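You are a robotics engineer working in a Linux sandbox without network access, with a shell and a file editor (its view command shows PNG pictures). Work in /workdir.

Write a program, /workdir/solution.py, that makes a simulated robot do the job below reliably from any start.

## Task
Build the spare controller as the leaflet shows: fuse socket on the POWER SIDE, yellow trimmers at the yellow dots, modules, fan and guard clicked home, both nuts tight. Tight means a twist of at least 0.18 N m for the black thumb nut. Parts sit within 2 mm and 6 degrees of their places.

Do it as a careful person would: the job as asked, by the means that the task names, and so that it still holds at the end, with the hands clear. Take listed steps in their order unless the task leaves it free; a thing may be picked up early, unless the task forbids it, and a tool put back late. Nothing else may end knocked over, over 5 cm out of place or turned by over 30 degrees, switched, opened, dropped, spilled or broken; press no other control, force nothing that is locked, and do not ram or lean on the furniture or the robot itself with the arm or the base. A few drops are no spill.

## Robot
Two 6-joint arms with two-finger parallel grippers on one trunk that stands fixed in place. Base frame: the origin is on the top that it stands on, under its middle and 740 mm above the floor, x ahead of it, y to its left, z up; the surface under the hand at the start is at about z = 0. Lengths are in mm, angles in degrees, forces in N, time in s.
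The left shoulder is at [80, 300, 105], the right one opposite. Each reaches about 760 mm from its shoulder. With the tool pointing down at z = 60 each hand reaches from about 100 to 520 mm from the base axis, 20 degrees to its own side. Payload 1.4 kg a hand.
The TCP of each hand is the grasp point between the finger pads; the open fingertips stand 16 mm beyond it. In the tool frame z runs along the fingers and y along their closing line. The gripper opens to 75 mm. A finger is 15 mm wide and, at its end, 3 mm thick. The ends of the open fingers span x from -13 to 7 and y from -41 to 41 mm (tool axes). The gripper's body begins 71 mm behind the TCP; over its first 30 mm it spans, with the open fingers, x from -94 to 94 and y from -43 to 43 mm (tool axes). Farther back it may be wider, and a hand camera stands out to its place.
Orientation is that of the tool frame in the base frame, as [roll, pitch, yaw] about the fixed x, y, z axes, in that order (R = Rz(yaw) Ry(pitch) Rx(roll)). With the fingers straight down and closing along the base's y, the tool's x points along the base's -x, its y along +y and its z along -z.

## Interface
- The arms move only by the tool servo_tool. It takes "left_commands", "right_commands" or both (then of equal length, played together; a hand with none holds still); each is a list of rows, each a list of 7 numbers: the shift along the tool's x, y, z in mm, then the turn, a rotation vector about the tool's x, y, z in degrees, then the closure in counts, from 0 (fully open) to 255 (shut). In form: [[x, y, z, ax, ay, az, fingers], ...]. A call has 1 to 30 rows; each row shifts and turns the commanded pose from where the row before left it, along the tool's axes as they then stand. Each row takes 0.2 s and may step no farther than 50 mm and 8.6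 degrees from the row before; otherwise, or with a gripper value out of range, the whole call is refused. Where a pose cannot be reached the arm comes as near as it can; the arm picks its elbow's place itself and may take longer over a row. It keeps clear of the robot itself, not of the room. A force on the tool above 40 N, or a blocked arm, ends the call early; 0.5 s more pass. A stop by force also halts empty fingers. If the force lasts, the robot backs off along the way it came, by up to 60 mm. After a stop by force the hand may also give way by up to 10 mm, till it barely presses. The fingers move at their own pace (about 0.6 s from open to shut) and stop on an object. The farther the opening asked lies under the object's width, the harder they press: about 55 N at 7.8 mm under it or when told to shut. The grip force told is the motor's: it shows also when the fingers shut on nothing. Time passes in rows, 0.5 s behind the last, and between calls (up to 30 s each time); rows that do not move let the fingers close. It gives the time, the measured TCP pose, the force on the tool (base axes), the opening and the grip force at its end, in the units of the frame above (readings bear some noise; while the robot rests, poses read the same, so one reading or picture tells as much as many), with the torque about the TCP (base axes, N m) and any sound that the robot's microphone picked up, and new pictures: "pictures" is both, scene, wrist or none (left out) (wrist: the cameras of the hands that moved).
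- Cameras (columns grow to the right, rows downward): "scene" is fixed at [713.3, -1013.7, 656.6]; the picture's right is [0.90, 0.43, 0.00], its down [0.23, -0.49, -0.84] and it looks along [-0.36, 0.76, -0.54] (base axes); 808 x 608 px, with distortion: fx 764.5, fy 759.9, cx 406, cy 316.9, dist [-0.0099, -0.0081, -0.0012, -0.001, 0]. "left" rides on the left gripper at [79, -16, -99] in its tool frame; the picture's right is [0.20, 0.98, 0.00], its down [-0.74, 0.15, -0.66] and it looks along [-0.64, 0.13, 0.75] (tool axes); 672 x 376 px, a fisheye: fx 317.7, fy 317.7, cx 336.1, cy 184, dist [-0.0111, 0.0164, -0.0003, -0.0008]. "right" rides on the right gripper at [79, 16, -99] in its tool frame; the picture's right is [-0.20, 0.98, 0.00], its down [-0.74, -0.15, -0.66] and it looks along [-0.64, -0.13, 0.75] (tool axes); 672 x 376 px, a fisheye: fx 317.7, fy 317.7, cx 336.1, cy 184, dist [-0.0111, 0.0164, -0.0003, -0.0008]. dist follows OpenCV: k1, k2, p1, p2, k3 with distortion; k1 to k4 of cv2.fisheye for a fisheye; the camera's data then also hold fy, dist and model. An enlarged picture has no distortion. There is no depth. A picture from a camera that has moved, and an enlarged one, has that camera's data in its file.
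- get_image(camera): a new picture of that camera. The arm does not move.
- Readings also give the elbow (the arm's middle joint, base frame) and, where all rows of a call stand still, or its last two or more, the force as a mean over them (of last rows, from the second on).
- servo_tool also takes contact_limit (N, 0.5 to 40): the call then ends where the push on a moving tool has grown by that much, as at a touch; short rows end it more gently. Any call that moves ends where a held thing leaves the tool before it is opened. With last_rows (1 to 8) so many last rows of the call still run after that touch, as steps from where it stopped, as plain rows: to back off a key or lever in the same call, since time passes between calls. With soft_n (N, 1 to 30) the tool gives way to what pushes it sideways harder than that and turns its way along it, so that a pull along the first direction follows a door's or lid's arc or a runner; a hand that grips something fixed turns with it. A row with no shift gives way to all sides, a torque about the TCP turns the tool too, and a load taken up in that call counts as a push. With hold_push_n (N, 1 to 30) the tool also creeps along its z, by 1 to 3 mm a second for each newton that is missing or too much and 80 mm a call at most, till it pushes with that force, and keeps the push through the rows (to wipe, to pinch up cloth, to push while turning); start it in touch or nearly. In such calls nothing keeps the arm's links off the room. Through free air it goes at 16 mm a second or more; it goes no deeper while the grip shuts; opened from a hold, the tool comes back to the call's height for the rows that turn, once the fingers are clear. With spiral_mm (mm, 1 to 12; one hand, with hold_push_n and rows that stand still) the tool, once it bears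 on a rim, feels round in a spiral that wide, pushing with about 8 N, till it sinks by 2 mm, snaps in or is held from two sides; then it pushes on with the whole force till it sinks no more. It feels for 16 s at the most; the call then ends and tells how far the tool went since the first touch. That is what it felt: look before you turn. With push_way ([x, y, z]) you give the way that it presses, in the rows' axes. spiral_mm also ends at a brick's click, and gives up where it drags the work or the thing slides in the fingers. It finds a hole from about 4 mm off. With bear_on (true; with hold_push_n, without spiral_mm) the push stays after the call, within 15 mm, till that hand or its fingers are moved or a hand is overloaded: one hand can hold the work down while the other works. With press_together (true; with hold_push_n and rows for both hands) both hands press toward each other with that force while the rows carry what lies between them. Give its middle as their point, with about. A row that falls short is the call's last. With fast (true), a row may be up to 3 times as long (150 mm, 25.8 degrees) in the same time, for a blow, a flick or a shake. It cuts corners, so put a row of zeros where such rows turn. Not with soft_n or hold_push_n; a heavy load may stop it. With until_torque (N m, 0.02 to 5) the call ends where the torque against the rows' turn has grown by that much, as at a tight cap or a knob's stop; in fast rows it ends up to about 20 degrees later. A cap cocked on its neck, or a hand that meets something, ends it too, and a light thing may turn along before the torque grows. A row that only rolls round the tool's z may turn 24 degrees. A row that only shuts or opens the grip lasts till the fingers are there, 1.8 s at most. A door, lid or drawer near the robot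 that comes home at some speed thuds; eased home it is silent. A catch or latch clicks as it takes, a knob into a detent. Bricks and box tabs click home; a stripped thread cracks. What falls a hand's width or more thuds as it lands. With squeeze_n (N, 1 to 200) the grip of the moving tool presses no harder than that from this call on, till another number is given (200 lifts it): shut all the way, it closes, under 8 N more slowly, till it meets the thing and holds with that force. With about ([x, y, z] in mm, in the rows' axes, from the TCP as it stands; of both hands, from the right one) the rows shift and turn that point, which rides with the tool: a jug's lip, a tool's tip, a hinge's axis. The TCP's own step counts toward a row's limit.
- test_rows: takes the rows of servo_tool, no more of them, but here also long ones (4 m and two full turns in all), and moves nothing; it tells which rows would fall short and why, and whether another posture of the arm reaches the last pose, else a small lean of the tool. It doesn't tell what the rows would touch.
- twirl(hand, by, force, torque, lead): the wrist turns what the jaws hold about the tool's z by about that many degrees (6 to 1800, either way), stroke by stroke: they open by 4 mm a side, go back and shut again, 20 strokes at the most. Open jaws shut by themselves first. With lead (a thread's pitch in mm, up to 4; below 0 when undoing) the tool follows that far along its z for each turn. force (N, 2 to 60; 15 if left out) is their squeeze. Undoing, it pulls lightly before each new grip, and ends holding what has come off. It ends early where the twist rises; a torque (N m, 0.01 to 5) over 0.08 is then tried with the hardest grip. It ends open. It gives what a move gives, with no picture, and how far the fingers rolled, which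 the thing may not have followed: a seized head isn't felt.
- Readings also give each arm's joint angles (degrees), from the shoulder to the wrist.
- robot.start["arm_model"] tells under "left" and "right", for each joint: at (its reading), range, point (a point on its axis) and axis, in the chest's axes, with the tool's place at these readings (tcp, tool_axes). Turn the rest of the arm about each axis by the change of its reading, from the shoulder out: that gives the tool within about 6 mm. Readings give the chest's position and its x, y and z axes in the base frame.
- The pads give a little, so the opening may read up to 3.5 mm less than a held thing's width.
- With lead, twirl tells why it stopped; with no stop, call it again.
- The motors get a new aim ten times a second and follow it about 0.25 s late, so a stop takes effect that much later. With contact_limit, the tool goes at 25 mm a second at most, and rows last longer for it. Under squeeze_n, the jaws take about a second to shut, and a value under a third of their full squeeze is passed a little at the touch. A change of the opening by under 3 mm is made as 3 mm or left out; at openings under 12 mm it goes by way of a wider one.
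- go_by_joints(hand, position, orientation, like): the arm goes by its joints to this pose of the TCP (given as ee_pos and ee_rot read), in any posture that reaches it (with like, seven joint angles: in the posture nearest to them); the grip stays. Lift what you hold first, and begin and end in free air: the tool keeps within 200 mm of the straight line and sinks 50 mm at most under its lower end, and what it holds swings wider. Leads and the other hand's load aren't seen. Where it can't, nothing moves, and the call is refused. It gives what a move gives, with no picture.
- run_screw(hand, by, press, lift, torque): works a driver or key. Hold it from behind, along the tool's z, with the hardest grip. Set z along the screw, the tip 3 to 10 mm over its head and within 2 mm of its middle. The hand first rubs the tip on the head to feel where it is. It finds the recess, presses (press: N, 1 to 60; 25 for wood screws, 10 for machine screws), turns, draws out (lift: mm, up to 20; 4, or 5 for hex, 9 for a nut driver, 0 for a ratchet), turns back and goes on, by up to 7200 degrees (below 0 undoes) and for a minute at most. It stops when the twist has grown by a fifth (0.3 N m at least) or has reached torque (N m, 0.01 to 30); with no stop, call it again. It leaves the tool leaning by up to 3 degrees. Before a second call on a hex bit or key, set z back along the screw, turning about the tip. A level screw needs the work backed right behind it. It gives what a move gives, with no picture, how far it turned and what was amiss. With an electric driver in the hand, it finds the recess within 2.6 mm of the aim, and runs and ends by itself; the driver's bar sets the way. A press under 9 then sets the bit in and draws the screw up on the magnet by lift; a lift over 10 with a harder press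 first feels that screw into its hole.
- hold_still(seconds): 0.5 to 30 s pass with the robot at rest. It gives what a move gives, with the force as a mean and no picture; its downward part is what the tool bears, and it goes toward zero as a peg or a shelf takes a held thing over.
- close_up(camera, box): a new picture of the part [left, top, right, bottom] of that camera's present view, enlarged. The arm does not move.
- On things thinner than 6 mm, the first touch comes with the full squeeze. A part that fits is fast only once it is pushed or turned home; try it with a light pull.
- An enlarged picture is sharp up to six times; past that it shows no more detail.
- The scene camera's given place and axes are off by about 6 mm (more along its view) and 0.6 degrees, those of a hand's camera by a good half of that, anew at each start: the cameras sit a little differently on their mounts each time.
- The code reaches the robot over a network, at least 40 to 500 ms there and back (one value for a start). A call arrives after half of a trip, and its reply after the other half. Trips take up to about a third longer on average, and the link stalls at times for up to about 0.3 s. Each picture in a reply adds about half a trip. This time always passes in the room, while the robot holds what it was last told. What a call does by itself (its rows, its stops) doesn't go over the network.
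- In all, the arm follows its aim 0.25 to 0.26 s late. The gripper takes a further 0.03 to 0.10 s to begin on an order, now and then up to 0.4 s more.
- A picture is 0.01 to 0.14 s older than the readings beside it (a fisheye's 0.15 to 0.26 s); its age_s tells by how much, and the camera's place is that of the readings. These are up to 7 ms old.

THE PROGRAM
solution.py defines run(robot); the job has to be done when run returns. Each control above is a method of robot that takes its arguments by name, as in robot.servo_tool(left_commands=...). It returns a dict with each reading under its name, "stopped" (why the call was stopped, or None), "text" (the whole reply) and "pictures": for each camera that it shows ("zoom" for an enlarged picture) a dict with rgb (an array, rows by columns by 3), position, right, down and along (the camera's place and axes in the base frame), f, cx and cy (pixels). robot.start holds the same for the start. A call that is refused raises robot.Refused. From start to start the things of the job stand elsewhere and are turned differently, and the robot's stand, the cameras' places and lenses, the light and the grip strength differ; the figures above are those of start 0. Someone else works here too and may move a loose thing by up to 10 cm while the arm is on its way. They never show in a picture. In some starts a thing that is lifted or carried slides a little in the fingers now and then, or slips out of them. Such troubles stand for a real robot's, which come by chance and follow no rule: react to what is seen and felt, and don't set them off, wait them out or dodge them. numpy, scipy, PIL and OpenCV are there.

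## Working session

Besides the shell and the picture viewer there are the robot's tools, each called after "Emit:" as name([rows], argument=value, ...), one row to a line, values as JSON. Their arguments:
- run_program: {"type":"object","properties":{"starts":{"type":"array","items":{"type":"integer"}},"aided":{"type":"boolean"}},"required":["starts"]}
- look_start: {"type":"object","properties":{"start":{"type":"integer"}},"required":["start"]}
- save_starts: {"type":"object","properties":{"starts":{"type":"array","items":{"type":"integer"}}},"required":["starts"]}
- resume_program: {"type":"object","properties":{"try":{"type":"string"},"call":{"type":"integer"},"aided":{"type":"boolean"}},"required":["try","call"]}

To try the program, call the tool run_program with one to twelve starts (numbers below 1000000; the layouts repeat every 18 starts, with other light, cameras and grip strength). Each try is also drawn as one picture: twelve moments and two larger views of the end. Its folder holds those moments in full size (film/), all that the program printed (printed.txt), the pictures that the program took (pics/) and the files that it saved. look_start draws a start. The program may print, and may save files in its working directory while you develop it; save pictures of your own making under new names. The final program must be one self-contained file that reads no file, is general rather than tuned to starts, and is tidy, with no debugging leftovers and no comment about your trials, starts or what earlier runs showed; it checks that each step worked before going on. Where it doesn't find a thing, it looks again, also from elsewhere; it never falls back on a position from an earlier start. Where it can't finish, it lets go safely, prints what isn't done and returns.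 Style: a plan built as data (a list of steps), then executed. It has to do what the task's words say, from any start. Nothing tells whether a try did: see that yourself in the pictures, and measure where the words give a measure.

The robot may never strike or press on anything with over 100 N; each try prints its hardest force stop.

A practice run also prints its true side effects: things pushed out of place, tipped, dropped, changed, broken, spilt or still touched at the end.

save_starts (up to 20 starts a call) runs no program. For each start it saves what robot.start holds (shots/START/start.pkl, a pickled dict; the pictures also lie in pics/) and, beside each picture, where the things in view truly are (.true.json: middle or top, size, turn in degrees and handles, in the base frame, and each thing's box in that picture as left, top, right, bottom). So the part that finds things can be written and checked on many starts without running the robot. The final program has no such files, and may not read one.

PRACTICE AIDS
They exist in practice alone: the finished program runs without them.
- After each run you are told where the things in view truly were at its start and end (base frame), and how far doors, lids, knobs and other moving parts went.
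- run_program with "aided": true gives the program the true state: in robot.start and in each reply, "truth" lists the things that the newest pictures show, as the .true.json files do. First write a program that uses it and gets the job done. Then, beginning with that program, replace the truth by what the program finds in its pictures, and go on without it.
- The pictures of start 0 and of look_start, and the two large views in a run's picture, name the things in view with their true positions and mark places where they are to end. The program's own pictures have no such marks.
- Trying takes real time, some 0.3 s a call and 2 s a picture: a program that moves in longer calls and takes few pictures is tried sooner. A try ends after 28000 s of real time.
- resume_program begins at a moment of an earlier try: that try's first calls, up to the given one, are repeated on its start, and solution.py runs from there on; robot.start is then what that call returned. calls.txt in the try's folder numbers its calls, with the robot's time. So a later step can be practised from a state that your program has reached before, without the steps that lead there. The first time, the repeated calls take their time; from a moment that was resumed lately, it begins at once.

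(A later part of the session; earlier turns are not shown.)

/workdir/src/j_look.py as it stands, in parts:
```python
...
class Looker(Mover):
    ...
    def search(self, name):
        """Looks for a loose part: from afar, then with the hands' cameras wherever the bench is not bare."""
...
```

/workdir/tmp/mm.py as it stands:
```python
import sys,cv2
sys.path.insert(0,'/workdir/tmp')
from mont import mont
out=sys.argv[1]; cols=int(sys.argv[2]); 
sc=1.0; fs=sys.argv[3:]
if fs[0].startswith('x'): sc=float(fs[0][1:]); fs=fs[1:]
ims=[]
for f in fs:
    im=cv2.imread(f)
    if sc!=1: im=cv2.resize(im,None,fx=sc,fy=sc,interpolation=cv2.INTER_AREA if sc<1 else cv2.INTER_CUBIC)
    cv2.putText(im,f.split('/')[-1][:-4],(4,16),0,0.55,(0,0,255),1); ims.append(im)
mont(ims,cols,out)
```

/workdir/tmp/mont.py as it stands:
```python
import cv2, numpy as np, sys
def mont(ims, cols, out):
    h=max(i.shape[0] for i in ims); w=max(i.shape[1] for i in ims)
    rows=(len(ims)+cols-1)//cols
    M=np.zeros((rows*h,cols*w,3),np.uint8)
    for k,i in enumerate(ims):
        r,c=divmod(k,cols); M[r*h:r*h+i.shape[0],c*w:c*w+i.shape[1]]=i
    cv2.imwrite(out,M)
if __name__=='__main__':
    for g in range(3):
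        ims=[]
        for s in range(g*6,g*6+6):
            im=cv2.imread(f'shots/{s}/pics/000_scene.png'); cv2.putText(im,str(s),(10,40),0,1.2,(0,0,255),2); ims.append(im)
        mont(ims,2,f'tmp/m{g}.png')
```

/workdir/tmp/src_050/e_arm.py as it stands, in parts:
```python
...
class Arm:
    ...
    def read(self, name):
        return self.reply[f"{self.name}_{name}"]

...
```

Emit:
run_program(starts=[137,118,123,132])

```text
start 137: the program ran to its end; ended at 84 s after 38 calls; force stops 0; side effects: none; picture: runs/053_start137/film.png
truly, at the start (base frame, mm): circuit board middle [138.0, 111.0, 10.0], turned 88.0 degrees; blue hood middle [385.0, 349.0, 23.0], turned -83.0 degrees; motor driver middle [463.0, -218.0, 8.0], turned -82.0 degrees; motor driver middle [149.0, -6.0, 8.0], turned -174.0 degrees; motor driver middle [460.0, -285.0, 8.0], turned 175.0 degrees; motor driver middle [103.0, -56.0, 8.0], turned -154.0 degrees; red fuse middle [361.0, -64.0, 4.0], turned 137.0 degrees; terminal block middle [475.0, -39.0, 7.0], turned -132.0 degrees; radio module middle [155.0, -110.0, 8.0], turned 161.0 degrees; black fan middle [436.0, -109.0, 10.0], turned 170.0 degrees; white fan guard middle [382.0, -337.0, 5.0], turned 111.0 degrees; black thumb nut middle [418.0, 102.0, 8.0], turned -90.0 degrees; black thumb nut middle [451.0, 23.0, 8.0], turned 155.0 degrees; t-shaped letter middle [345.0, -455.0, 9.0], turned 175.0 degrees; l-shaped letter middle [260.0, -455.0, 9.0], turned 80.0 degrees; o-shaped letter middle [430.0, -535.0, 9.0], turned -70.0 degrees
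truly, at the end (base frame, mm): circuit board middle [138.0, 111.0, 10.0], turned 88.0 degrees; blue hood middle [385.0, 349.0, 23.0], turned -83.0 degrees; motor driver middle [463.0, -218.0, 8.0], turned -82.0 degrees; motor driver middle [234.0, -72.0, 8.0], turned 163.0 degrees; motor driver middle [149.0, -6.0, 8.0], turned -174.0 degrees; motor driver middle [460.0, -285.0, 8.0], turned 175.0 degrees; motor driver middle [103.0, -56.0, 8.0], turned -154.0 degrees; red fuse middle [361.0, -64.0, 4.0], turned 137.0 degrees; terminal block middle [475.0, -39.0, 7.0], turned -132.0 degrees; radio module middle [155.0, -110.0, 8.0], turned 161.0 degrees; black fan middle [436.0, -109.0, 10.0], turned 170.0 degrees; white fan guard middle [382.0, -337.0, 5.0], turned 111.0 degrees; black thumb nut middle [418.0, 102.0, 8.0], turned -90.0 degrees; black thumb nut middle [451.0, 23.0, 8.0], turned 155.0 degrees; leaflet middle [614.0, 50.0, 133.0], turned -90.0 degrees
True
[('base', [292.0, 49.0], 1.5), ('leaflet', [594.0, 43.0], 4.0), ('hood', [380.0, 349.0], 5.0), ('tray', [291.0, -193.0], 5.0), ('board', [133.0, 108.0], 5.0), ('rail', [267.0, 235.0], 5.0), ('terminal block', [471.0, -39.0], 5.0), ('driver', [462.0, -218.0], 5.0), ('driver', [146.0, -7.0], 5.0), ('driver', [459.0, -284.0], 5.0), ('driver', [101.0, -57.0], 5.0), ('fan', [434.0, -108.0], 5.0), ('guard', [382.0, -336.0], 5.0), ('nut', [449.0, 25.0], 5.0), ('fuse', [357.0, -66.0], 1.5), ('driver', [230.0, -74.0], 1.5)]

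start 118: the program ran to its end; ended at 85 s after 36 calls; force stops 0; side effects: none; picture: runs/053_start118/film.png
truly, at the start (base frame, mm): circuit board middle [306.0, 707.0, 15.0], turned 91.0 degrees; blue hood middle [472.0, 662.0, 23.0], turned -127.0 degrees; motor driver middle [218.0, 181.0, 8.0], turned -75.0 degrees; motor driver middle [559.0, 39.0, 8.0], turned 113.0 degrees; motor driver middle [277.0, 300.0, 12.0], turned 39.0 degrees; motor driver middle [401.0, 134.0, 8.0], turned 149.0 degrees; motor driver middle [195.0, 7.0, 8.0], turned 140.0 degrees; red fuse middle [230.0, 242.0, 4.0], turned -11.0 degrees; terminal block middle [406.0, 281.0, 7.0], turned 169.0 degrees; radio module middle [168.0, 101.0, 8.0], turned 58.0 degrees; black fan middle [436.0, 207.0, 10.0], turned 172.0 degrees; white fan guard middle [393.0, 34.0, 5.0], turned 98.0 degrees; black thumb nut middle [416.0, 496.0, 8.0], turned -156.0 degrees; black thumb nut middle [464.0, 320.0, 8.0], turned 21.0 degrees; o-shaped letter middle [430.0, -235.0, 9.0], turned -70.0 degrees; e-shaped letter middle [345.0, -235.0, 9.0], turned -115.0 degrees
truly, at the end (base frame, mm): circuit board middle [306.0, 707.0, 15.0], turned 91.0 degrees; blue hood middle [472.0, 662.0, 23.0], turned -127.0 degrees; motor driver middle [218.0, 181.0, 8.0], turned -75.0 degrees; motor driver middle [559.0, 39.0, 8.0], turned 113.0 degrees; motor driver middle [277.0, 300.0, 12.0], turned 39.0 degrees; motor driver middle [401.0, 134.0, 8.0], turned 149.0 degrees; motor driver middle [195.0, 7.0, 8.0], turned 140.0 degrees; red fuse middle [230.0, 242.0, 4.0], turned -11.0 degrees; terminal block middle [406.0, 281.0, 7.0], turned 169.0 degrees; radio module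 middle [168.0, 101.0, 8.0], turned 58.0 degrees; black fan middle [436.0, 207.0, 10.0], turned 172.0 degrees; white fan guard middle [393.0, 34.0, 5.0], turned 98.0 degrees; black thumb nut middle [416.0, 496.0, 8.0], turned -156.0 degrees; black thumb nut middle [464.0, 320.0, 8.0], turned 21.0 degrees; leaflet middle [609.0, 336.0, 133.0], turned -90.0 degrees
True
[('base', [287.0, 347.0], 1.5), ('leaflet', [580.0, 327.0], 4.0), ('hood', [475.0, 649.0], 5.0), ('tray', [285.0, 114.0], 5.0), ('board', [308.0, 696.0], 5.0), ('rail', [270.0, 548.0], 5.0), ('driver', [213.0, 194.0], 5.0), ('driver', [544.0, 56.0], 5.0), ('driver', [391.0, 147.0], 5.0), ('radio', [164.0, 117.0], 5.0), ('fan', [425.0, 220.0], 5.0), ('guard', [383.0, 50.0], 5.0), ('nut', [457.0, 323.0], 5.0), ('nut', [412.0, 494.0], 5.0), ('fuse', [220.0, 241.0], 1.5), ('terminal block', [396.0, 278.0], 1.5), ('driver', [267.0, 297.0], 1.5)]

start 123: the program ran to its end; ended at 142 s after 56 calls; force stops 0; side effects: none; picture: runs/053_start123/film.png
truly, at the start (base frame, mm): circuit board middle [166.0, -94.0, 20.0], turned -20.0 degrees; blue hood middle [377.0, 158.0, 23.0], turned -160.0 degrees; motor driver middle [438.0, -413.0, 8.0], turned 84.0 degrees; motor driver middle [455.0, -605.0, 8.0], turned 144.0 degrees; motor driver middle [511.0, -538.0, 8.0], turned 147.0 degrees; motor driver middle [348.0, -378.0, 8.0], turned 84.0 degrees; motor driver middle [593.0, -585.0, 8.0], turned 130.0 degrees; red fuse middle [374.0, -543.0, 4.0], turned -4.0 degrees; terminal block middle [381.0, -286.0, 11.0], turned 170.0 degrees; radio module middle [670.0, -512.0, 8.0], turned -37.0 degrees; black fan middle [559.0, -292.0, 10.0], turned -97.0 degrees; white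 fan guard middle [660.0, -401.0, 5.0], turned -22.0 degrees; black thumb nut middle [470.0, -123.0, 8.0], turned 57.0 degrees; black thumb nut middle [486.0, -187.0, 8.0], turned 75.0 degrees; leaflet middle [644.0, -62.0, 133.0], turned -47.0 degrees
truly, at the end (base frame, mm): circuit board middle [166.0, -94.0, 20.0], turned -20.0 degrees; blue hood middle [377.0, 158.0, 23.0], turned -160.0 degrees; motor driver middle [438.0, -413.0, 8.0], turned 84.0 degrees; motor driver middle [455.0, -605.0, 8.0], turned 144.0 degrees; motor driver middle [511.0, -538.0, 8.0], turned 147.0 degrees; motor driver middle [348.0, -378.0, 8.0], turned 84.0 degrees; motor driver middle [593.0, -585.0, 8.0], turned 130.0 degrees; red fuse middle [374.0, -543.0, 4.0], turned -4.0 degrees; terminal block middle [381.0, -286.0, 11.0], turned 170.0 degrees; radio module middle [670.0, -512.0, 8.0], turned -37.0 degrees; black fan middle [559.0, -292.0, 10.0], turned -97.0 degrees; white fan guard middle [660.0, -401.0, 5.0], turned -22.0 degrees; black thumb nut middle [470.0, -123.0, 8.0], turned 57.0 degrees; black thumb nut middle [486.0, -187.0, 8.0], turned 75.0 degrees; leaflet middle [644.0, -62.0, 133.0], turned -47.0 degrees
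True
[('base', [397.0, -251.0], 1.5), ('leaflet', [635.0, -77.0], 4.0), ('hood', [387.0, 160.0], 5.0), ('tray', [564.0, -426.0], 5.0), ('board', [176.0, -91.0], 5.0), ('fuse', [382.0, -540.0], 5.0), ('driver', [519.0, -536.0], 5.0), ('driver', [463.0, -602.0], 5.0), ('driver', [602.0, -583.0], 5.0), ('radio', [679.0, -510.0], 5.0), ('fan', [568.0, -290.0], 5.0), ('guard', [670.0, -399.0], 5.0), ('nut', [480.0, -121.0], 5.0), ('terminal block', [393.0, -285.0], 1.5), ('driver', [360.0, -378.0], 1.5), ('driver', [450.0, -414.0], 1.5), ('nut', [497.0, -186.0], 1.5)]

start 132: the program ran to its end; ended at 77 s after 36 calls; force stops 0; side effects: none; picture: runs/053_start132/film.png
truly, at the start (base frame, mm): circuit board middle [159.0, 655.0, 10.0], turned -82.0 degrees; blue hood middle [414.0, 862.0, 23.0], turned 74.0 degrees; motor driver middle [419.0, 338.0, 8.0], turned 144.0 degrees; motor driver middle [378.0, 264.0, 8.0], turned -99.0 degrees; motor driver middle [383.0, 555.0, 8.0], turned -51.0 degrees; motor driver middle [280.0, 500.0, 12.0], turned 84.0 degrees; motor driver middle [373.0, 139.0, 8.0], turned -50.0 degrees; red fuse middle [104.0, 430.0, 4.0], turned 59.0 degrees; terminal block middle [465.0, 621.0, 7.0], turned -151.0 degrees; radio module middle [205.0, 180.0, 8.0], turned 169.0 degrees; black fan middle [376.0, 419.0, 10.0], turned -69.0 degrees; white fan guard middle [478.0, 200.0, 5.0], turned 88.0 degrees; black thumb nut middle [389.0, 613.0, 8.0], turned 41.0 degrees; black thumb nut middle [474.0, 510.0, 8.0], turned 98.0 degrees; routed sign board middle [295.0, -300.0, 9.0], turned -90.0 degrees; leaflet middle [599.0, -300.0, 133.0], turned -90.0 degrees
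truly, at the end (base frame, mm): circuit board middle [159.0, 655.0, 10.0], turned -82.0 degrees; blue hood middle [414.0, 862.0, 23.0], turned 74.0 degrees; motor driver middle [419.0, 338.0, 8.0], turned 144.0 degrees; motor driver middle [378.0, 264.0, 8.0], turned -99.0 degrees; motor driver middle [383.0, 555.0, 8.0], turned -51.0 degrees; motor driver middle [280.0, 500.0, 12.0], turned 84.0 degrees; motor driver middle [373.0, 139.0, 8.0], turned -50.0 degrees; red fuse middle [104.0, 430.0, 4.0], turned 59.0 degrees; terminal block middle [465.0, 621.0, 7.0], turned -151.0 degrees; radio module middle [205.0, 180.0, 8.0], turned 169.0 degrees; black fan middle [376.0, 419.0, 10.0], turned -69.0 degrees; white fan guard middle [478.0, 200.0, 5.0], turned 88.0 degrees; black thumb nut middle [389.0, 613.0, 8.0], turned 41.0 degrees; black thumb nut middle [474.0, 510.0, 8.0], turned 98.0 degrees; leaflet middle [614.0, 550.0, 133.0], turned -90.0 degrees
True
[('base', [295.0, 549.0], 1.5), ('leaflet', [591.0, 551.0], 4.0), ('hood', [416.0, 861.0], 5.0), ('tray', [295.0, 304.0], 5.0), ('board', [162.0, 653.0], 5.0), ('rail', [276.0, 737.0], 5.0), ('rail', [276.0, 826.0], 5.0), ('fuse', [108.0, 428.0], 5.0), ('terminal block', [467.0, 621.0], 5.0), ('driver', [423.0, 338.0], 5.0), ('driver', [379.0, 139.0], 5.0), ('driver', [383.0, 264.0], 5.0), ('radio', [210.0, 179.0], 5.0), ('fan', [380.0, 418.0], 5.0), ('guard', [484.0, 200.0], 5.0), ('nut', [477.0, 510.0], 5.0), ('driver', [280.0, 498.0], 1.5), ('driver', [384.0, 553.0], 1.5), ('nut', [389.0, 611.0], 1.5)]
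```

```bash
cd /workdir; F="grep -v -E ' lag |spot '"; grep -B8 -A6 "hand met something" runs/051_start130/log.txt | grep -v -E ' lag |spot ' | cut -c1-260; echo ----; grep -B22 -A8 "does not click home" runs/051_start132/log.txt | grep -v -E ' lag |spot ' | cut -c1-200; echo ----; grep -B26 -A6 "hood is not where" runs/051_start132/log.txt | grep -v -E ' lag |spot ' | cut -c1-200
```

```text
122 hold driver 0.93x0.65/0.75 [ 0.32 -0.07  0.03  0.08  0.17  0.11 13.  ]
123 sight board 0.89x0.78/0.67 [ 1.52 -0.34  1.29  0.17  0.34 -0.16]
123 line up  [-2.  -3.1 30.6  0.7 -0.1 -0.1]
125 hold driver 0.96x0.68/0.74 [-0.1   0.41 -0.74  0.13 -0.27  0.1  13.  ]
126 sight board 0.93x0.75/0.71 [ 1.4  -0.53  1.61  0.24  0.31 -0.21]
126 line up  [ 0.69 -0.05 12.62  0.44  0.31 -0.27]
130    >  servo_tool stopped in row 1 (left hand): the held thing left the tool; the commanded pose is now the measured one STOPPED stopped in row 1 (left hand): the held thing left the tool; the commanded pose is now the measured one
130 TROUBLE driver 1  the hand met something @ persist>fit>offer>enter>settle
137 survey  [324.1 505.9  12.1]
140 survey  [324.1 505.9  12.1]
----
556 hold fuse 0.93x0.48/0.54 [ 0.13  0.13 -0.31 -0.11  0.28 -0.22  6.  ]
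557 sight board 0.89x0.79/0.34 [-0.28  0.19  2.88  0.13  0.52  0.07]
557 line up  [ 0.2 -1.3 29.7 -0.6  0.4 -0. ]
559 hold fuse 0.92x0.35/0.54 [-0.11  0.17  0.44 -0.04  0.05 -0.05  6.  ]
560 sight board 0.92x0.79/0.33 [-0.2   0.06  2.22  0.23  0.3  -0.1 ]
560 line up  [ 0.16  0.84 10.73  0.11  0.01  0.21]
563 before  [-0.43  0.5   8.85  0.02  0.21  0.01]
564 enter  [-0.02 -0.32  4.63 -0.21 -0.38 -0.09 -0.4  -0.4   3.2 ]
565    >  servo_tool the left tool went since the first touch: [-0.3, -0.1, -2.8]
565 spiral  [ 1.65  1.22  1.24 -1.22 -0.52  0.22 -0.7  -1.4  10.1 ]
566 pushed  [ 1.82  1.5   0.45 -1.73 -0.69  0.23 18.   -0.8  -0.6  15.3 ]
567 pushed  [ 1.6  1.2 -0.5 -2.  -0.9  0.2 24.  -0.5  0.6 23.1]
570 CHECKPOINT fuse offered  [wall 1670 cpu 298 mem 306] t=1073
571 sight fuse 0.90x0.72/0.99 [-0.03 -0.85  1.08 -0.07 -0.01  0.3 ]
572 sight board 0.91x0.79/0.30 [-0.76  0.5   3.3   0.17  0.29  0.14]
572 CHECK fuse  [ 0.03 -0.22  2.13 -2.34 -0.85  0.39]
575 sight fuse 0.90x0.73/1.00 [ 0.91 -3.57  4.34 -0.39  0.82  0.13]
579 poked  [ 3.49  1.17 -4.99  1.37 -1.81  0.13 18.    0.2   1.4  14.7 ]
580 poked  [ 3.7  1.  -6.1  1.9 -2.5  0.1 24.  -0.2  0.9 21.8]
581 poked  [ 2.7 -0.5 -8.3  1.9 -2.9  0.2 30.  -1.2 -0.8 28. ]
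582 rammed  [  2.   -0.7 -12.9   1.8  -3.7   0.3  30.   -2.7   0.8  37.9]
584 TROUBLE fuse  the fuse does not click home @ persist>fit>click
591 survey  [259.9 594.4  27.3]
591 route fuse left  [  1.5   6.    7.    3.  264.1 596.3  21.6]
594 other fuse 0.78x0.74/1.00 0.68x0.77/0.89 [-2.43 -4.82  8.73  0.34  6.66 -1.53]
594 sight fuse 0.78x0.74/1.00 [-2.43 -4.82  8.73  0.34  6.66 -1.53]
599 at grip  [-0.16 -0.23 -0.49 -0.42  0.22  0.15  7.5  -0.07]
----
594 sight fuse 0.78x0.74/1.00 [-2.43 -4.82  8.73  0.34  6.66 -1.53]
599 at grip  [-0.16 -0.23 -0.49 -0.42  0.22  0.15  7.5  -0.07]
600 shut  [ 6.    7.   -0.16 -0.13 -0.49 -0.33  0.11  0.14]
602 hold fuse 0.86x0.17/0.56 [-1.2  -0.07  2.87  0.13  0.65 -0.23  6.  ]
602 CHECKPOINT fuse held  [wall 1747 cpu 316 mem 353] t=1129
605 hold fuse 0.87x0.27/0.55 [-0.55  0.21  0.55  0.37 -0.12  0.21  6.  ]
606 mend board 0.51x0.75/0.10 0.40x0.57/0.35 [  1.9    8.27 -18.45   2.62  -4.5   -1.68]
606 sight board 0.51x0.75/0.10 [  1.9    8.27 -18.45   2.62  -4.5   -1.68]
606 line up  [-5.7 -1.3 48.   4.2  1.9  1.4]
608 hold fuse 0.80x0.59/0.56 [ 0.76 -0.05 -0.77 -0.31  0.4  -0.16  6.  ]
609 sight board 0.86x0.78/0.33 [ 0.04  2.56  1.92  0.25  0.28 -0.44]
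609 line up  [-0.13 -0.29  1.38 -4.15 -1.2  -1.08]
613 before  [-1.03  0.33  8.82 -0.04  0.35 -0.03]
614 enter  [-0.89  0.83  1.92 -0.16  0.05  0.07  0.8   0.9   2.7 ]
615    >  servo_tool heard: snap
615 pushed  [-1.06  0.54 -0.78 -0.7  -0.82  0.02 18.   -2.1  -0.4  14.7 ]
618 CHECKPOINT fuse offered  [wall 1819 cpu 328 mem 353] t=1162
618 CHECKPOINT fuse done  [wall 1819 cpu 328 mem 353] t=1162
621 survey  [411.8 861.2  23.1]
621 route hood left  [  2.6   8.   56.6  57.4 414.5 861.1  22.8]
624 mend hood 0.49x0.91/0.73 0.42x0.90/0.55 [-23.   29.9  -9.4   0.2   0.4   0.9]
624 sight hood 0.42x0.90/0.55 [-14.86  -1.54   0.11   0.04  -1.39   0.27]
624 TROUBLE hood  the hood is not where it was @ persist>fit>fetch>take>pick>reach_for>sight
631 survey  [414.5 861.1  22.8]
631 route hood left  [  3.3   8.   56.6  54.3 414.3 861.   22.7]
634 mend hood 0.89x0.93/0.67 0.42x0.96/0.79 [ 1.09  1.85  8.23  0.59 -0.44  0.31]
```

```bash
cd /workdir; python - <<'E'
import glob,re,numpy as np
R=[]
for d in sorted(glob.glob('runs/04[56]*')+glob.glob('runs/05[01]*')):
    L=open(d+'/log.txt').read().split('\n')
    for a,b in zip(L,L[1:]):
        m=re.match(r'(\d+) sight (\w+) ([\d.]+)x([\d.]+)/([\d.]+) \[(.*)\]',a)
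        if m and ' line up' in b:
            o=np.array(m[6].split(),float); R.append((np.linalg.norm(o[:3]),np.linalg.norm(o[3:]),d[5:],m[1],m[2],m[3],m[4],m[5],o))
print(len(R),np.percentile([r[0] for r in R],[50,90,99]),np.percentile([r[1] for r in R],[50,90,99]))
for r in sorted(R,key=lambda r:-r[0])[:16]: print(round(r[0],1),round(r[1],1),*r[2:])
print(); 
for r in sorted(R,key=lambda r:-r[1])[:6]: print(round(r[0],1),round(r[1],1),*r[2:])
print(np.percentile([float(r[5]) for r in R],[0,1,5,50]))
E
```

```text
931 [1.87499333 2.99309205 4.38791513] [0.32908965 0.56098128 0.76151676]
20.3 5.5 051_start132 606 board 0.51 0.75 0.10 [  1.9    8.27 -18.45   2.62  -4.5   -1.68]
5.7 0.1 046_start95 802 board 0.86 0.74 0.62 [-0.42 -1.12  5.57 -0.03  0.   -0.12]
5.6 0.2 046_start95 805 board 0.84 0.71 0.59 [-0.36 -0.75  5.57  0.08  0.01 -0.14]
5.2 0.3 046_start95 1002 hood 0.95 0.95 0.42 [ 1.04 -0.18  5.07  0.13  0.04  0.21]
4.7 0.3 046_start95 328 board 0.91 0.77 0.79 [-0.93 -0.91  4.54  0.02  0.32 -0.01]
4.7 0.3 046_start95 999 hood 0.97 0.93 0.44 [ 0.65 -0.35  4.6   0.11 -0.    0.26]
4.6 0.4 046_start95 331 board 0.92 0.75 0.78 [-0.81 -0.87  4.46 -0.04  0.37 -0.  ]
4.4 0.2 046_start95 1044 hood 0.95 0.99 0.37 [ 1.46 -0.39  4.17  0.18  0.   -0.04]
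4.4 0.3 046_start95 1041 hood 0.93 0.99 0.29 [ 0.95  0.14  4.32  0.14 -0.2   0.09]
4.4 0.3 046_start91 456 board 0.89 0.83 0.68 [-2.33 -0.67  3.67 -0.14  0.19  0.16]
4.4 0.3 051_start132 794 hood 0.94 0.97 0.48 [-2.97 -3.07  0.89  0.22  0.22 -0.01]
4.3 0.3 046_start95 580 board 0.89 0.84 0.71 [-3.3  -1.82  2.12 -0.29 -0.01  0.13]
4.3 0.6 050_start119 711 hood 0.87 0.98 0.31 [-3.42 -1.38 -2.19 -0.54  0.19  0.06]
4.3 0.3 046_start91 244 board 0.91 0.83 0.87 [-2.35  0.8   3.47 -0.11  0.22  0.2 ]
4.3 0.2 051_start132 797 hood 0.95 0.95 0.53 [-2.73 -3.14  0.93  0.08  0.12 -0.11]
4.2 0.6 050_start119 714 hood 0.87 0.97 0.33 [-3.33 -1.19 -2.34 -0.59  0.18  0.09]

20.3 5.5 051_start132 606 board 0.51 0.75 0.10 [  1.9    8.27 -18.45   2.62  -4.5   -1.68]
2.2 0.8 050_start144 880 hood 0.77 0.93 0.51 [-1.11  1.75  0.72  0.12  0.21  0.81]
2.7 0.8 050_start120 247 board 0.85 0.80 0.62 [ 1.62 -2.04  0.52 -0.12  0.68 -0.48]
2.1 0.8 050_start144 1074 hood 0.72 0.98 0.42 [-1.04  1.82  0.43 -0.42  0.05  0.7 ]
2.3 0.8 046_start99 767 hood 0.98 0.99 0.38 [-2.18  0.78  0.02  0.18  0.27  0.75]
2.0 0.8 050_start144 836 hood 0.98 0.99 0.40 [-1.09  1.7   0.28 -0.39  0.04  0.7 ]
[0.51  0.713 0.76  0.89 ]
```

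```bash
cd /workdir; ls runs/051_start132/v | grep -E '^060[5-9]'; python tmp/mm.py tmp/a.png 3 x0.7 runs/051_start132/v/0605_*.jpg runs/051_start132/v/0606_mend*.jpg runs/051_start132/v/0609_*.jpg
```

```text
0605.pkl
0605_hold_fuse.jpg
0606.pkl
0606_mend_board.jpg
0606_sight_board.jpg
0608.pkl
0608_hold_fuse.jpg
0609.pkl
0609_sight_board.jpg
```

View /workdir/tmp/a.png

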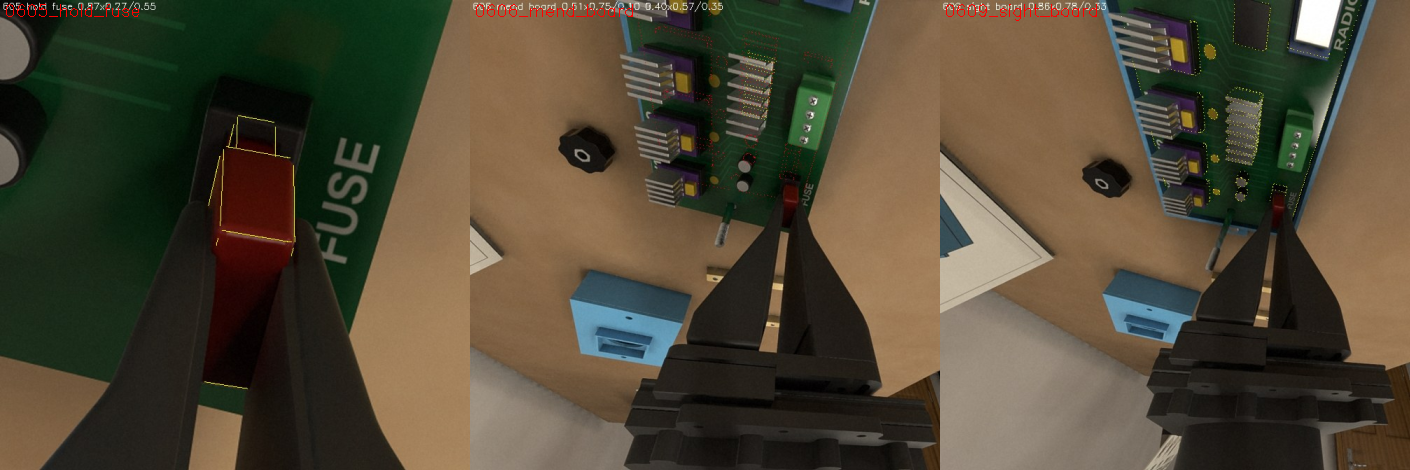

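```bash
cd /workdir; python - <<'E'
import glob,re,numpy as np,collections
n=collections.Counter()
for d in sorted(glob.glob('runs/04[3-6]*')+glob.glob('runs/05[01]*')):
    try: L=[l for l in open(d+'/log.txt').read().split('\n') if not re.search(' lag |spot ',l)]
    except: continue
    for i,l in enumerate(L):
        m=re.search(r'CHECKPOINT (driver|radio|terminal|fuse|fan|guard).* offered',l)
        if not m: continue
        j=i
        while 'held' not in L[j] or 'CHECKP' not in L[j]: j-=1
        pre=L[j:i]; k=i+1
        while k<len(L)-1 and not re.search('CHECKPOINT|TROUBLE',L[k]): k+=1
        post=L[i+1:k+1]
        snap=any('snap' in x for x in pre); np_=sum('pushed' in x for x in pre)
        n[m[1],snap,np_]+=1
        if not snap:
            print(d[5:],l.split()[0],m[1],'spiral' if any(' spiral ' in x for x in pre) else '',[x for x in pre if 'pushed' in x][-1].split('pushed')[1])
            print('      ',' | '.join(re.sub(r'\s+',' ',x.split(' ',1)[1])[:62] for x in post if re.search('CHECK |poked|rammed|snap|TROUBLE',x))[:420])
print(sorted(n.items()))
E
```

```text
043_start33 815 fan    [ 0.5  0.3  0.3  2.4 -2.2 -0.2 24.   2.  -2.7 22. ]
       CHECK fan [ 0.16 0.23 3.43 0.16 -0.63 -0.42] | poked [-0.46 1. -0.33 0.66 -1.98 0.27 18. -0.2 -2. 15.9 ] |  > servo_tool heard: snap | poked [-0.6 0.6 -1.8 1. -2.8 0.1 24. -0.1 -3.4 21.9]
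043_start33 879 guard    [ 0.3 -1.2 -0.9 -2.7  2.2 -0.1 24.  -0.9  0.6 21.1]
       CHECK guard [-0.28 -0.02 0.7 0.17 -0.05 -0.64] |  > servo_tool heard: snap | poked [-0.67 -1.14 -1.93 -0.29 -2.38 -0.12 18. 0.5 1.4 15. ]
043_start34 708 fan    [ 0.7  1.1 -1.1 -0.8 -2.5  0.2 24.   2.5 -2.2 21.9]
       CHECK fan [-0.1 -0.08 1.23 -0.53 -0.26 0.06] |  > servo_tool heard: snap | poked [-2.17 0.68 -1.96 1.25 -1.58 -0.01 18. 2. -2.6 16.2 ]
043_start35 683 fan    [ 1.2  1.1  0.6 -0.8 -3.1  0.3 24.   1.7 -1.8 22.5]
       CHECK fan [ 0.11 -0.2 1.48 -0.52 -0.26 0.78] |  > servo_tool heard: snap | poked [-0.67 0.29 -0.53 1.38 -1.65 -0.25 18. 1.2 -1.5 16.3 ]
043_start35 798 guard    [ 0.5  0.6 -1.3 -1.  -2.9 -0.1 24.   1.1 -2.1 21.8]
       CHECK guard [-0.24 -0.26 0.61 0.14 -0.22 0.16] | poked [-1.22 0.83 0. 1.58 -1.89 -0.17 18. 1.1 -1.9 15.8 ] |  > servo_tool heard: snap | poked [-1.5 0.2 -1.4 1.9 -2.6 -0.1 24. 0.1 -3.2 23.9]
043_start39 946 fan    [ 0.2 -0.3  0.6 -2.2 -1.   0.1 24.  -0.1  4.  23.6]
       CHECK fan [-0.09 -0.09 1.56 -0.02 -0.28 0.58] | poked [ 0.16 0.76 0.57 0.63 -1.48 -0.18 18. -1.1 2.3 17.6 ] |  > servo_tool heard: snap | poked [-0.3 0.9 -0. 1.2 -2.5 -0.2 24. -2.7 3.2 24. ]
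043_start41 868 fan    [ 0.7  0.1 -1.  -1.7 -2.7 -0.  24.  -0.2  1.2 19.9]
       CHECK fan [-0.1 -0.39 1.55 0.12 -0.35 0.25] | poked [-0.52 -0.28 -0.26 2.45 -1.78 -0.05 18. -1.2 1.4 13. ] |  > servo_tool heard: snap | poked [-1.3 -0.5 -2.6 3.4 -2.4 -0.1 24. -3.5 0. 20.1]
043_start41 911 guard    [-0.   1.1 -2.8  3.  -1.7 -0.  24.  -1.1 -1.  20.7]
       CHECK guard [ 0.35 0.17 0.61 -0.12 0.07 -0.1 ] | poked [-0.48 -0.69 -0.69 2.4 -2.03 0.01 18. -0.8 1.6 13.7 ] |  > servo_tool heard: snap | poked [-1.3 -0.9 -3. 3.1 -3.1 0.1 24. -3.6 -0.3 19. ]
043_start45 709 fan    [ 1.3  0.7 -1.3 -0.9 -1.9  0.1 24.   1.8 -1.3 22.4]
       CHECK fan [ 0.08 -0.18 1.22 -0.45 -0.08 -0.1 ] | poked [-0.25 -0.24 -1.71 0.83 -1.23 0.01 18. 2. -1.7 16.8 ] |  > servo_tool heard: snap | poked [-0.7 -0.5 -3.6 1.4 -1.9 0. 24. -0.3 -2.7 22.1]
043_start45 776 guard    [-0.3  0.6 -3.   2.  -0.7  0.1 24.   0.1 -3.4 21.1]
       CHECK guard [ 0.15 0.12 0.33 -0.1 0.22 -0.36] | poked [-0.55 0.94 -2.43 1.37 -1.06 -0.11 18. -0.4 -0.9 15.7 ] |  > servo_tool heard: snap | poked [-0.7 0.9 -4.6 2. -1.7 -0.2 24. -1.3 -3.6 22.4]
043_start46 615 fuse spiral   [-1.3 -0.4 -1.   1.8 -0.9  0.  24.  -2.1  0.6 23.9]
       CHECK fuse [-0.01 0.18 1.42 2.15 -1.27 0.02] |  > servo_tool heard: snap
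044_start55 839 guard    [ 0.3 -0.6 -3.  -2.6  0.7 -0.  24.   1.1 -3.3 21.8]
       CHECK guard [ 0.11 -0.02 0.07 -0.18 -0.07 -0.17] | poked [-0.03 0.64 -0.95 1. -1.86 -0.07 18. 1. -2.5 15.5 ] |  > servo_tool heard: snap | poked [-0.3 0.2 -2.6 1.6 -2.7 -0.2 24. 0.5 -4. 22.7]
044_start57 739 fan    [ 0.3 -0.5  1.5 -2.  -1.1 -0.1 24.   1.1  1.7 23. ]
       CHECK fan [ 0.05 -0.35 1.24 -0.07 -0.59 0.09] |  > servo_tool heard: snap | poked [ 0.46 -0.12 0.29 0.31 -1.35 -0.12 18. 0.4 2.9 16.7 ]
044_start59 818 fan    [ 0.9 -0.1 -1.9 -1.5 -2.5 -0.1 24.  -0.9  1.5 20.6]
       CHECK fan [-0.07 -0.03 1.33 0.16 -0.39 0.06] | poked [ 0.03 -1.27 -0.55 2.37 -1.79 -0.2 18. -0.3 0.9 14.8 ] |  > servo_tool heard: snap | poked [-0.8 -1.5 -2.4 3.4 -2.6 -0.1 24. -3. -0.6 20.6]
044_start66 822 fan    [ 0.  -0.9  0.9 -2.2  0.2 -0.2 24.  -0.6  1.6 25.1]
       CHECK fan [ 0.24 -0.22 1.39 -0.23 -0.51 -0.44] |  > servo_tool heard: snap | poked [ 0.14 -0.71 -0.08 0.14 -1.45 0.11 18. -2.2 2.9 18.4 ]
044_start66 865 guard    [-0.4  0.8 -1.5  1.9  0.8 -0.  24.  -1.4 -3.  24.2]
       CHECK guard [ 0.12 0.33 0.61 -0.18 0.21 -0.25] | poked [ 1.25 0.5 0.48 0.07 -1.38 0.2 18. -1.3 -3.2 18.6 ] |  > servo_tool heard: snap | poked [ 0.9 0.2 -2.9 0.4 -2. 0.1 24. -2.7 -4.4 23. ]
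044_start67 675 guard    [ 1.   0.5 -2.2 -0.9 -2.8 -0.  24.   1.9 -1.7 22.7]
       CHECK guard [-0.01 0.09 0.03 0.13 -0.13 -0.21] | poked [-0.57 0.14 -0.52 0.99 -1.54 -0.11 18. 0.9 -1.5 16.7 ] |  > servo_tool heard: snap | poked [-0.7 -0. -2.3 1.7 -2.6 -0.1 24. -0.5 -4.4 22.3]
044_start68 771 fan    [ 0.3  1.1 -0.4  2.3 -1.9  0.1 24.   0.4  0.7 22.1]
       CHECK fan [ 0.14 0.02 1.53 0.34 0.12 -0.39] |  > servo_tool heard: snap | poked [-0.59 0.11 -1.16 0.4 -1.76 -0.13 18. 1.5 1.8 16.6 ]
044_start70 676 fan    [ 1.2  0.8 -0.4 -0.5 -2.4 -0.1 24.   2.1 -0.1 22.5]
       CHECK fan [ 0.4 -0.12 1.48 -0.45 -0.3 -0.02] | poked [-0.37 0.56 -0.44 1.07 -1.83 0.07 18. 1.3 -1.9 14.9 ] |  > servo_tool heard: snap | poked [-0.7 0.2 -1.9 1.5 -2.7 0.1 24. -0.3 -2.9 21.8]
044_start70 747 guard    [ 0.5  0.7 -1.8 -0.  -2.8  0.  24.   0.4 -3.2 22.3]
       CHECK guard [ 0.23 0.12 -0.05 0.18 -0.47 -0.02] | poked [ 0.15 1.18 -0.55 0.77 -1.98 0.06 18. 0.8 -1.7 16.4 ] |  > servo_tool heard: snap | poked [-0.1 0.5 -2.1 1.5 -3.1 -0. 24. 0.4 -3.1 22.3]
045_start75 973 guard    [-0.8  0.8 -0.6 -0.7  2.9  0.  24.   0.4  3.5 23.1]
       CHECK guard [-0.17 -0.15 0.42 0. 0.1 0.4 ] | poked [ 0.13 -0.01 0.69 0.63 -1.68 -0.01 18. -0.3 2.3 17. ] |  > servo_tool heard: snap | poked [-0.6 0.4 -0.3 1.2 -2.9 0.1 24. -2.3 2.9 23.3]
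046_start91 865 guard    [ 1.1  1.1 -2.4 -0.1 -2.7  0.1 24.  -0.1 -2.8 21.3]
       CHECK guard [ 0.06 0.11 0.21 0.1 -0.15 -0.32] | poked [ 0.82 0.85 -1.05 1.02 -1.78 0.05 18. 1. -2.8 16.3 ] |  > servo_tool heard: snap | poked [ 0.5 0.2 -3.1 1.7 -2.5 -0.1 24. 0.6 -2.7 21.8]
046_start93 674 fuse spiral   [ 0.9  0.2 -0.3 -1.8  0.6 -0.2 24.  -1.2  0.9 24.1]
       CHECK fuse [ 0.21 -0.37 0.27 -2.24 0.84 -0.1 ] |  > servo_tool heard: snap
046_start94 680 fuse spiral   [ 0.6 -0.   0.9 -1.9 -0.6 -0.3 24.  -0.7  0.9 23.3]
       CHECK fuse [-0.26 -0.25 1.75 -2.54 0.5 0.09] |  > servo_tool heard: snap
046_start94 805 fan    [ 1.1  0.3 -0.4 -1.2 -1.4 -0.  24.   0.3  0.  22.6]
       CHECK fan [ 0.22 0.05 1.56 -0.26 -0.02 0.33] |  > servo_tool heard: snap | poked [-0.6 0.28 -0.31 1.04 -0.74 -0.04 18. 2. -0.2 16.2 ]
046_start95 1010 fan    [ 1.5 -0.3 -2.7 -2.2 -3.2  0.  24.   0.1 -1.6 19.4]
       CHECK fan [ 0.19 0.08 1.87 0.13 -0.37 -0.15] | poked [ 0.3 -0.88 -0.4 2.59 -1.76 0.12 18. -1. 1.2 13.5 ] |  > servo_tool heard: snap | poked [-0.3 -1. -2.8 3.3 -2.7 0.1 24. -3.4 -0.3 20.6]
046_start96 690 fuse spiral   [ 1.8 -0.9 -0.1 -0.8 -0.3  0.3 24.  -0.6  1.7 22.3]
       CHECK fuse [ 0.2 -0.27 1.33 -1.42 -0.13 1.3 ] | poked [ 2.38 1.59 -2.13 1.43 -1.52 -0.02 18. -0.4 1.4 16.2 ] |  > servo_tool heard: snap | poked [ 3.2 1.4 -3.7 2. -2.4 -0.1 24. -1.8 2. 22. ]
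046_start96 822 guard    [ 0.2 -0.1 -3.3 -1.7  2.4  0.  24.   0.   1.8 21.1]
       CHECK guard [ 0.15 -0.21 0.48 0.09 0.22 -0.41] | poked [ 0.55 -0.91 -0.83 0.68 -1.77 0.23 18. -0.4 1.9 15.6 ] |  > servo_tool heard: snap | poked [-0.1 -0.8 -2.6 1.4 -2.4 0.3 24. -2.4 1.6 21.8]
050_start119 625 fan    [ 1.3  1.3 -1.4 -2.1 -3.   0.  24.   1.  -0.4 19.4]
       CHECK fan [ 0.06 0.15 1.52 -0.01 -0.45 0.5 ] | poked [-0.92 -0.33 -0.59 2.46 -1.8 -0.16 18. -0.8 1.3 16.3 ] |  > servo_tool heard: snap | poked [-1.2 -0.5 -2.8 3.2 -2.9 -0.1 24. -1.9 -0.6 21.2]
050_start120 614 fuse spiral   [ 1.8  0.1 -1.2 -1.3  1.7  0.2 24.  -1.   1.4 25.2]
       CHECK fuse [ 0.02 -0.19 0.67 -1.49 1.66 1.22] |  > servo_tool heard: snap
050_start120 711 fan    [-0.1 -1.   1.7 -2.2  0.2 -0.3 24.  -1.7  2.7 24.8]
       CHECK fan [ 0.18 -0. 1.42 -0.05 -0.59 0.16] |  > servo_tool heard: snap | poked [-0.24 0.21 0.43 0.1 -1.33 -0.12 18. -1. 3. 17.9 ]
050_start121 682 fan    [ 1.   0.6 -0.8 -0.7 -2.6 -0.  24.   2.  -1.8 21.1]
       CHECK fan [-0.06 0.03 1.59 -0.36 -0.17 -0.2 ] | poked [-0.38 0.39 -1.81 0.77 -1.45 -0.04 18. 1.1 -1.9 15.9 ] |  > servo_tool heard: snap | poked [-0.6 -0.1 -3.6 1.4 -2.5 -0.1 24. 0.3 -3.5 22.2]
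050_start122 911 guard    [ 0.1  0.3 -1.5  2.4 -1.9  0.2 24.   0.6 -1.3 21.9]
       CHECK guard [0.23 0.04 0.32 0.11 0.23 0.04] | poked [ 0.09 1.03 -1.45 0.63 -2.23 0.05 18. 1. -1.7 16.6 ] |  > servo_tool heard: snap | poked [-0.1 0.7 -2.6 0.9 -3.4 -0.1 24. -0.2 -2.8 22.3]
050_start123 746 fan    [ 0.7  0.  -0.3 -2.  -2.7 -0.1 24.   0.8  0.7 21.4]
       CHECK fan [-0. 0.05 1.31 0.02 -0.38 -0.51] | poked [-0.18 -0.78 0.18 -0.09 -2.13 0.1 18. 1.3 0.9 16.3 ] |  > servo_tool heard: snap | poked [-0.2 -0.5 -1.1 -0.2 -3.5 0.2 24. -0.4 1.9 22.4]
050_start123 817 guard    [ 0.3 -0.2 -1.3 -2.2 -2.1 -0.  24.  -0.2  0.9 22.8]
       CHECK guard [-0.04 -0.33 0.31 0.03 0.19 0. ] | poked [-0.15 -0.73 -0.45 -0.34 -2.16 -0. 18. 0.6 1.3 16.9 ] |  > servo_tool heard: snap | poked [-0.5 -0.7 -1.8 -0.4 -3.4 0.1 24. 0.4 2.3 21.6]
050_start124 795 guard    [ 1.2  0.1 -1.5 -0.8 -3.2 -0.1 24.   1.7 -1.1 22.2]
       CHECK guard [ 0.12 -0.22 0.48 0.1 -0.19 -0.02] | poked [-1.39 0.44 -1.56 1.06 -1.44 0.01 18. 1.6 -1.5 15.2 ] |  > servo_tool heard: snap | poked [-1.8 -0.1 -3.2 1.8 -2.4 -0.1 24. -0.8 -3.1 21.5]
050_start125 756 fan    [ 0.8  0.7 -0.  -0.9 -2.7  0.2 24.   0.8 -2.  21.2]
       CHECK fan [-0.18 -0.01 1.2 -0.53 -0.27 -0.04] | poked [ 0.49 0.6 -0.33 0.87 -2.2 -0.04 18. 0.8 -2. 16.1 ] |  > servo_tool heard: snap | poked [ 0.3 -0. -1.6 1.5 -3.1 -0.2 24. -0.1 -2.5 21.6]
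050_start125 838 guard    [ 1.1  0.9 -1.4 -1.7 -3.4 -0.  24.   1.2 -3.2 21.7]
       CHECK guard [ 0.38 -0.44 1.48 0.1 -0.3 0.38] | poked [-1.17 1.37 -1.11 1.46 -1.93 -0.25 18. 0.8 -0.6 16. ] |  > servo_tool heard: snap | poked [-1.7 1.1 -2.4 1.9 -2.9 -0.3 24. -0.2 -3.4 21.7]
050_start129 830 fan    [ 0.2 -0.5  0.8 -2.5 -1.1  0.  24.   0.1  2.9 23.2]
       CHECK fan [ 0.2 -0.29 1.37 -0.04 -0.53 0.28] |  > servo_tool heard: snap | poked [ 0.09 0.01 -0.12 0.55 -1.35 -0.26 18. -0.1 1.8 16.3 ]
050_start144 846 guard    [ 1.2  0.4 -2.6 -0.3 -2.8 -0.  24.   1.1 -2.3 22.1]
       CHECK guard [ 0.06 -0.08 0.19 0.09 -0.09 -0.33] | poked [ 0.23 0.22 -1.69 1.08 -1.57 0.06 18. 0.9 -2.5 17. ] |  > servo_tool heard: snap | poked [ 0. -0.1 -3.8 1.5 -2.4 -0. 24. -0.8 -3.3 21.9]
051_start130 814 fan    [ 0.5 -0.4 -0.2 -1.5 -1.1 -0.1 24.  -0.4  4.  22.7]
       CHECK fan [ 0.14 -0.25 1.34 -0.07 -0.55 0.01] | poked [-0.22 -0.44 0.18 0.16 -1.19 0.07 18. -0.6 2.6 17.2 ] |  > servo_tool heard: snap | poked [-1.2 -0.2 -1.2 0.7 -2. 0.2 24. -2.2 2.7 22.5]
051_start132 570 fuse spiral   [ 1.6  1.2 -0.5 -2.  -0.9  0.2 24.  -0.5  0.6 23.1]
       CHECK fuse [ 0.03 -0.22 2.13 -2.34 -0.85 0.39] | poked [ 3.49 1.17 -4.99 1.37 -1.81 0.13 18. 0.2 1.4 14.7 ] | poked [ 3.7 1. -6.1 1.9 -2.5 0.1 24. -0.2 0.9 21.8] | poked [ 2.7 -0.5 -8.3 1.9 -2.9 0.2 30. -1.2 -0.8 28. ] | rammed [ 2. -0.7 -12.9 1.8 -3.7 0.3 30. -2.7 0.8 37.9] | TROUBLE fuse the fuse does not click home @ persist>fit>click
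051_start138 711 fan    [-0.9  1.1  0.8  1.7  0.4  0.1 24.  -1.  -2.4 23.4]
       CHECK fan [ 0.13 0.01 1.51 0.04 -0.19 -0.22] |  > servo_tool heard: snap | poked [ 0.2 -0.25 0.15 0.48 -1.22 -0.02 18. -1.7 -3.3 17.6 ]
051_start139 689 fan    [ 1.5  0.1 -1.3 -0.7 -2.8  0.1 24.   0.1 -1.  20.3]
       CHECK fan [ 0.01 -0.25 1.39 -0.47 -0.13 0.68] |  > servo_tool heard: snap | poked [-0.73 1.07 -1.76 1.3 -1.17 -0.16 18. 0.7 -1.5 15.7 ]
051_start139 751 guard    [ 0.9 -0.  -2.2 -0.5 -2.9 -0.2 24.   2.  -1.8 22.2]
       CHECK guard [ 0.26 0.05 0.05 0.18 -0.22 -0.07] | poked [-0.78 0.7 -1.17 1.13 -2.11 -0.01 18. 0.8 -1.5 16.6 ] |  > servo_tool heard: snap | poked [-0.9 0. -2.7 1.9 -2.9 -0. 24. -0.6 -3. 22. ]
[(('driver', True, 0), 1), (('driver', True, 1), 122), (('driver', True, 2), 139), (('fan', False, 2), 22), (('fan', True, 1), 12), (('fan', True, 2), 16), (('fuse', False, 2), 6), (('fuse', True, 0), 11), (('fuse', True, 1), 19), (('fuse', True, 2), 15), (('guard', False, 2), 17), (('guard', True, 1), 18), (('guard', True, 2), 15), (('radio', True, 0), 25), (('radio', True, 1), 20), (('radio', True, 2), 5), (('terminal', True, 1), 34), (('terminal', True, 2), 16)]
```

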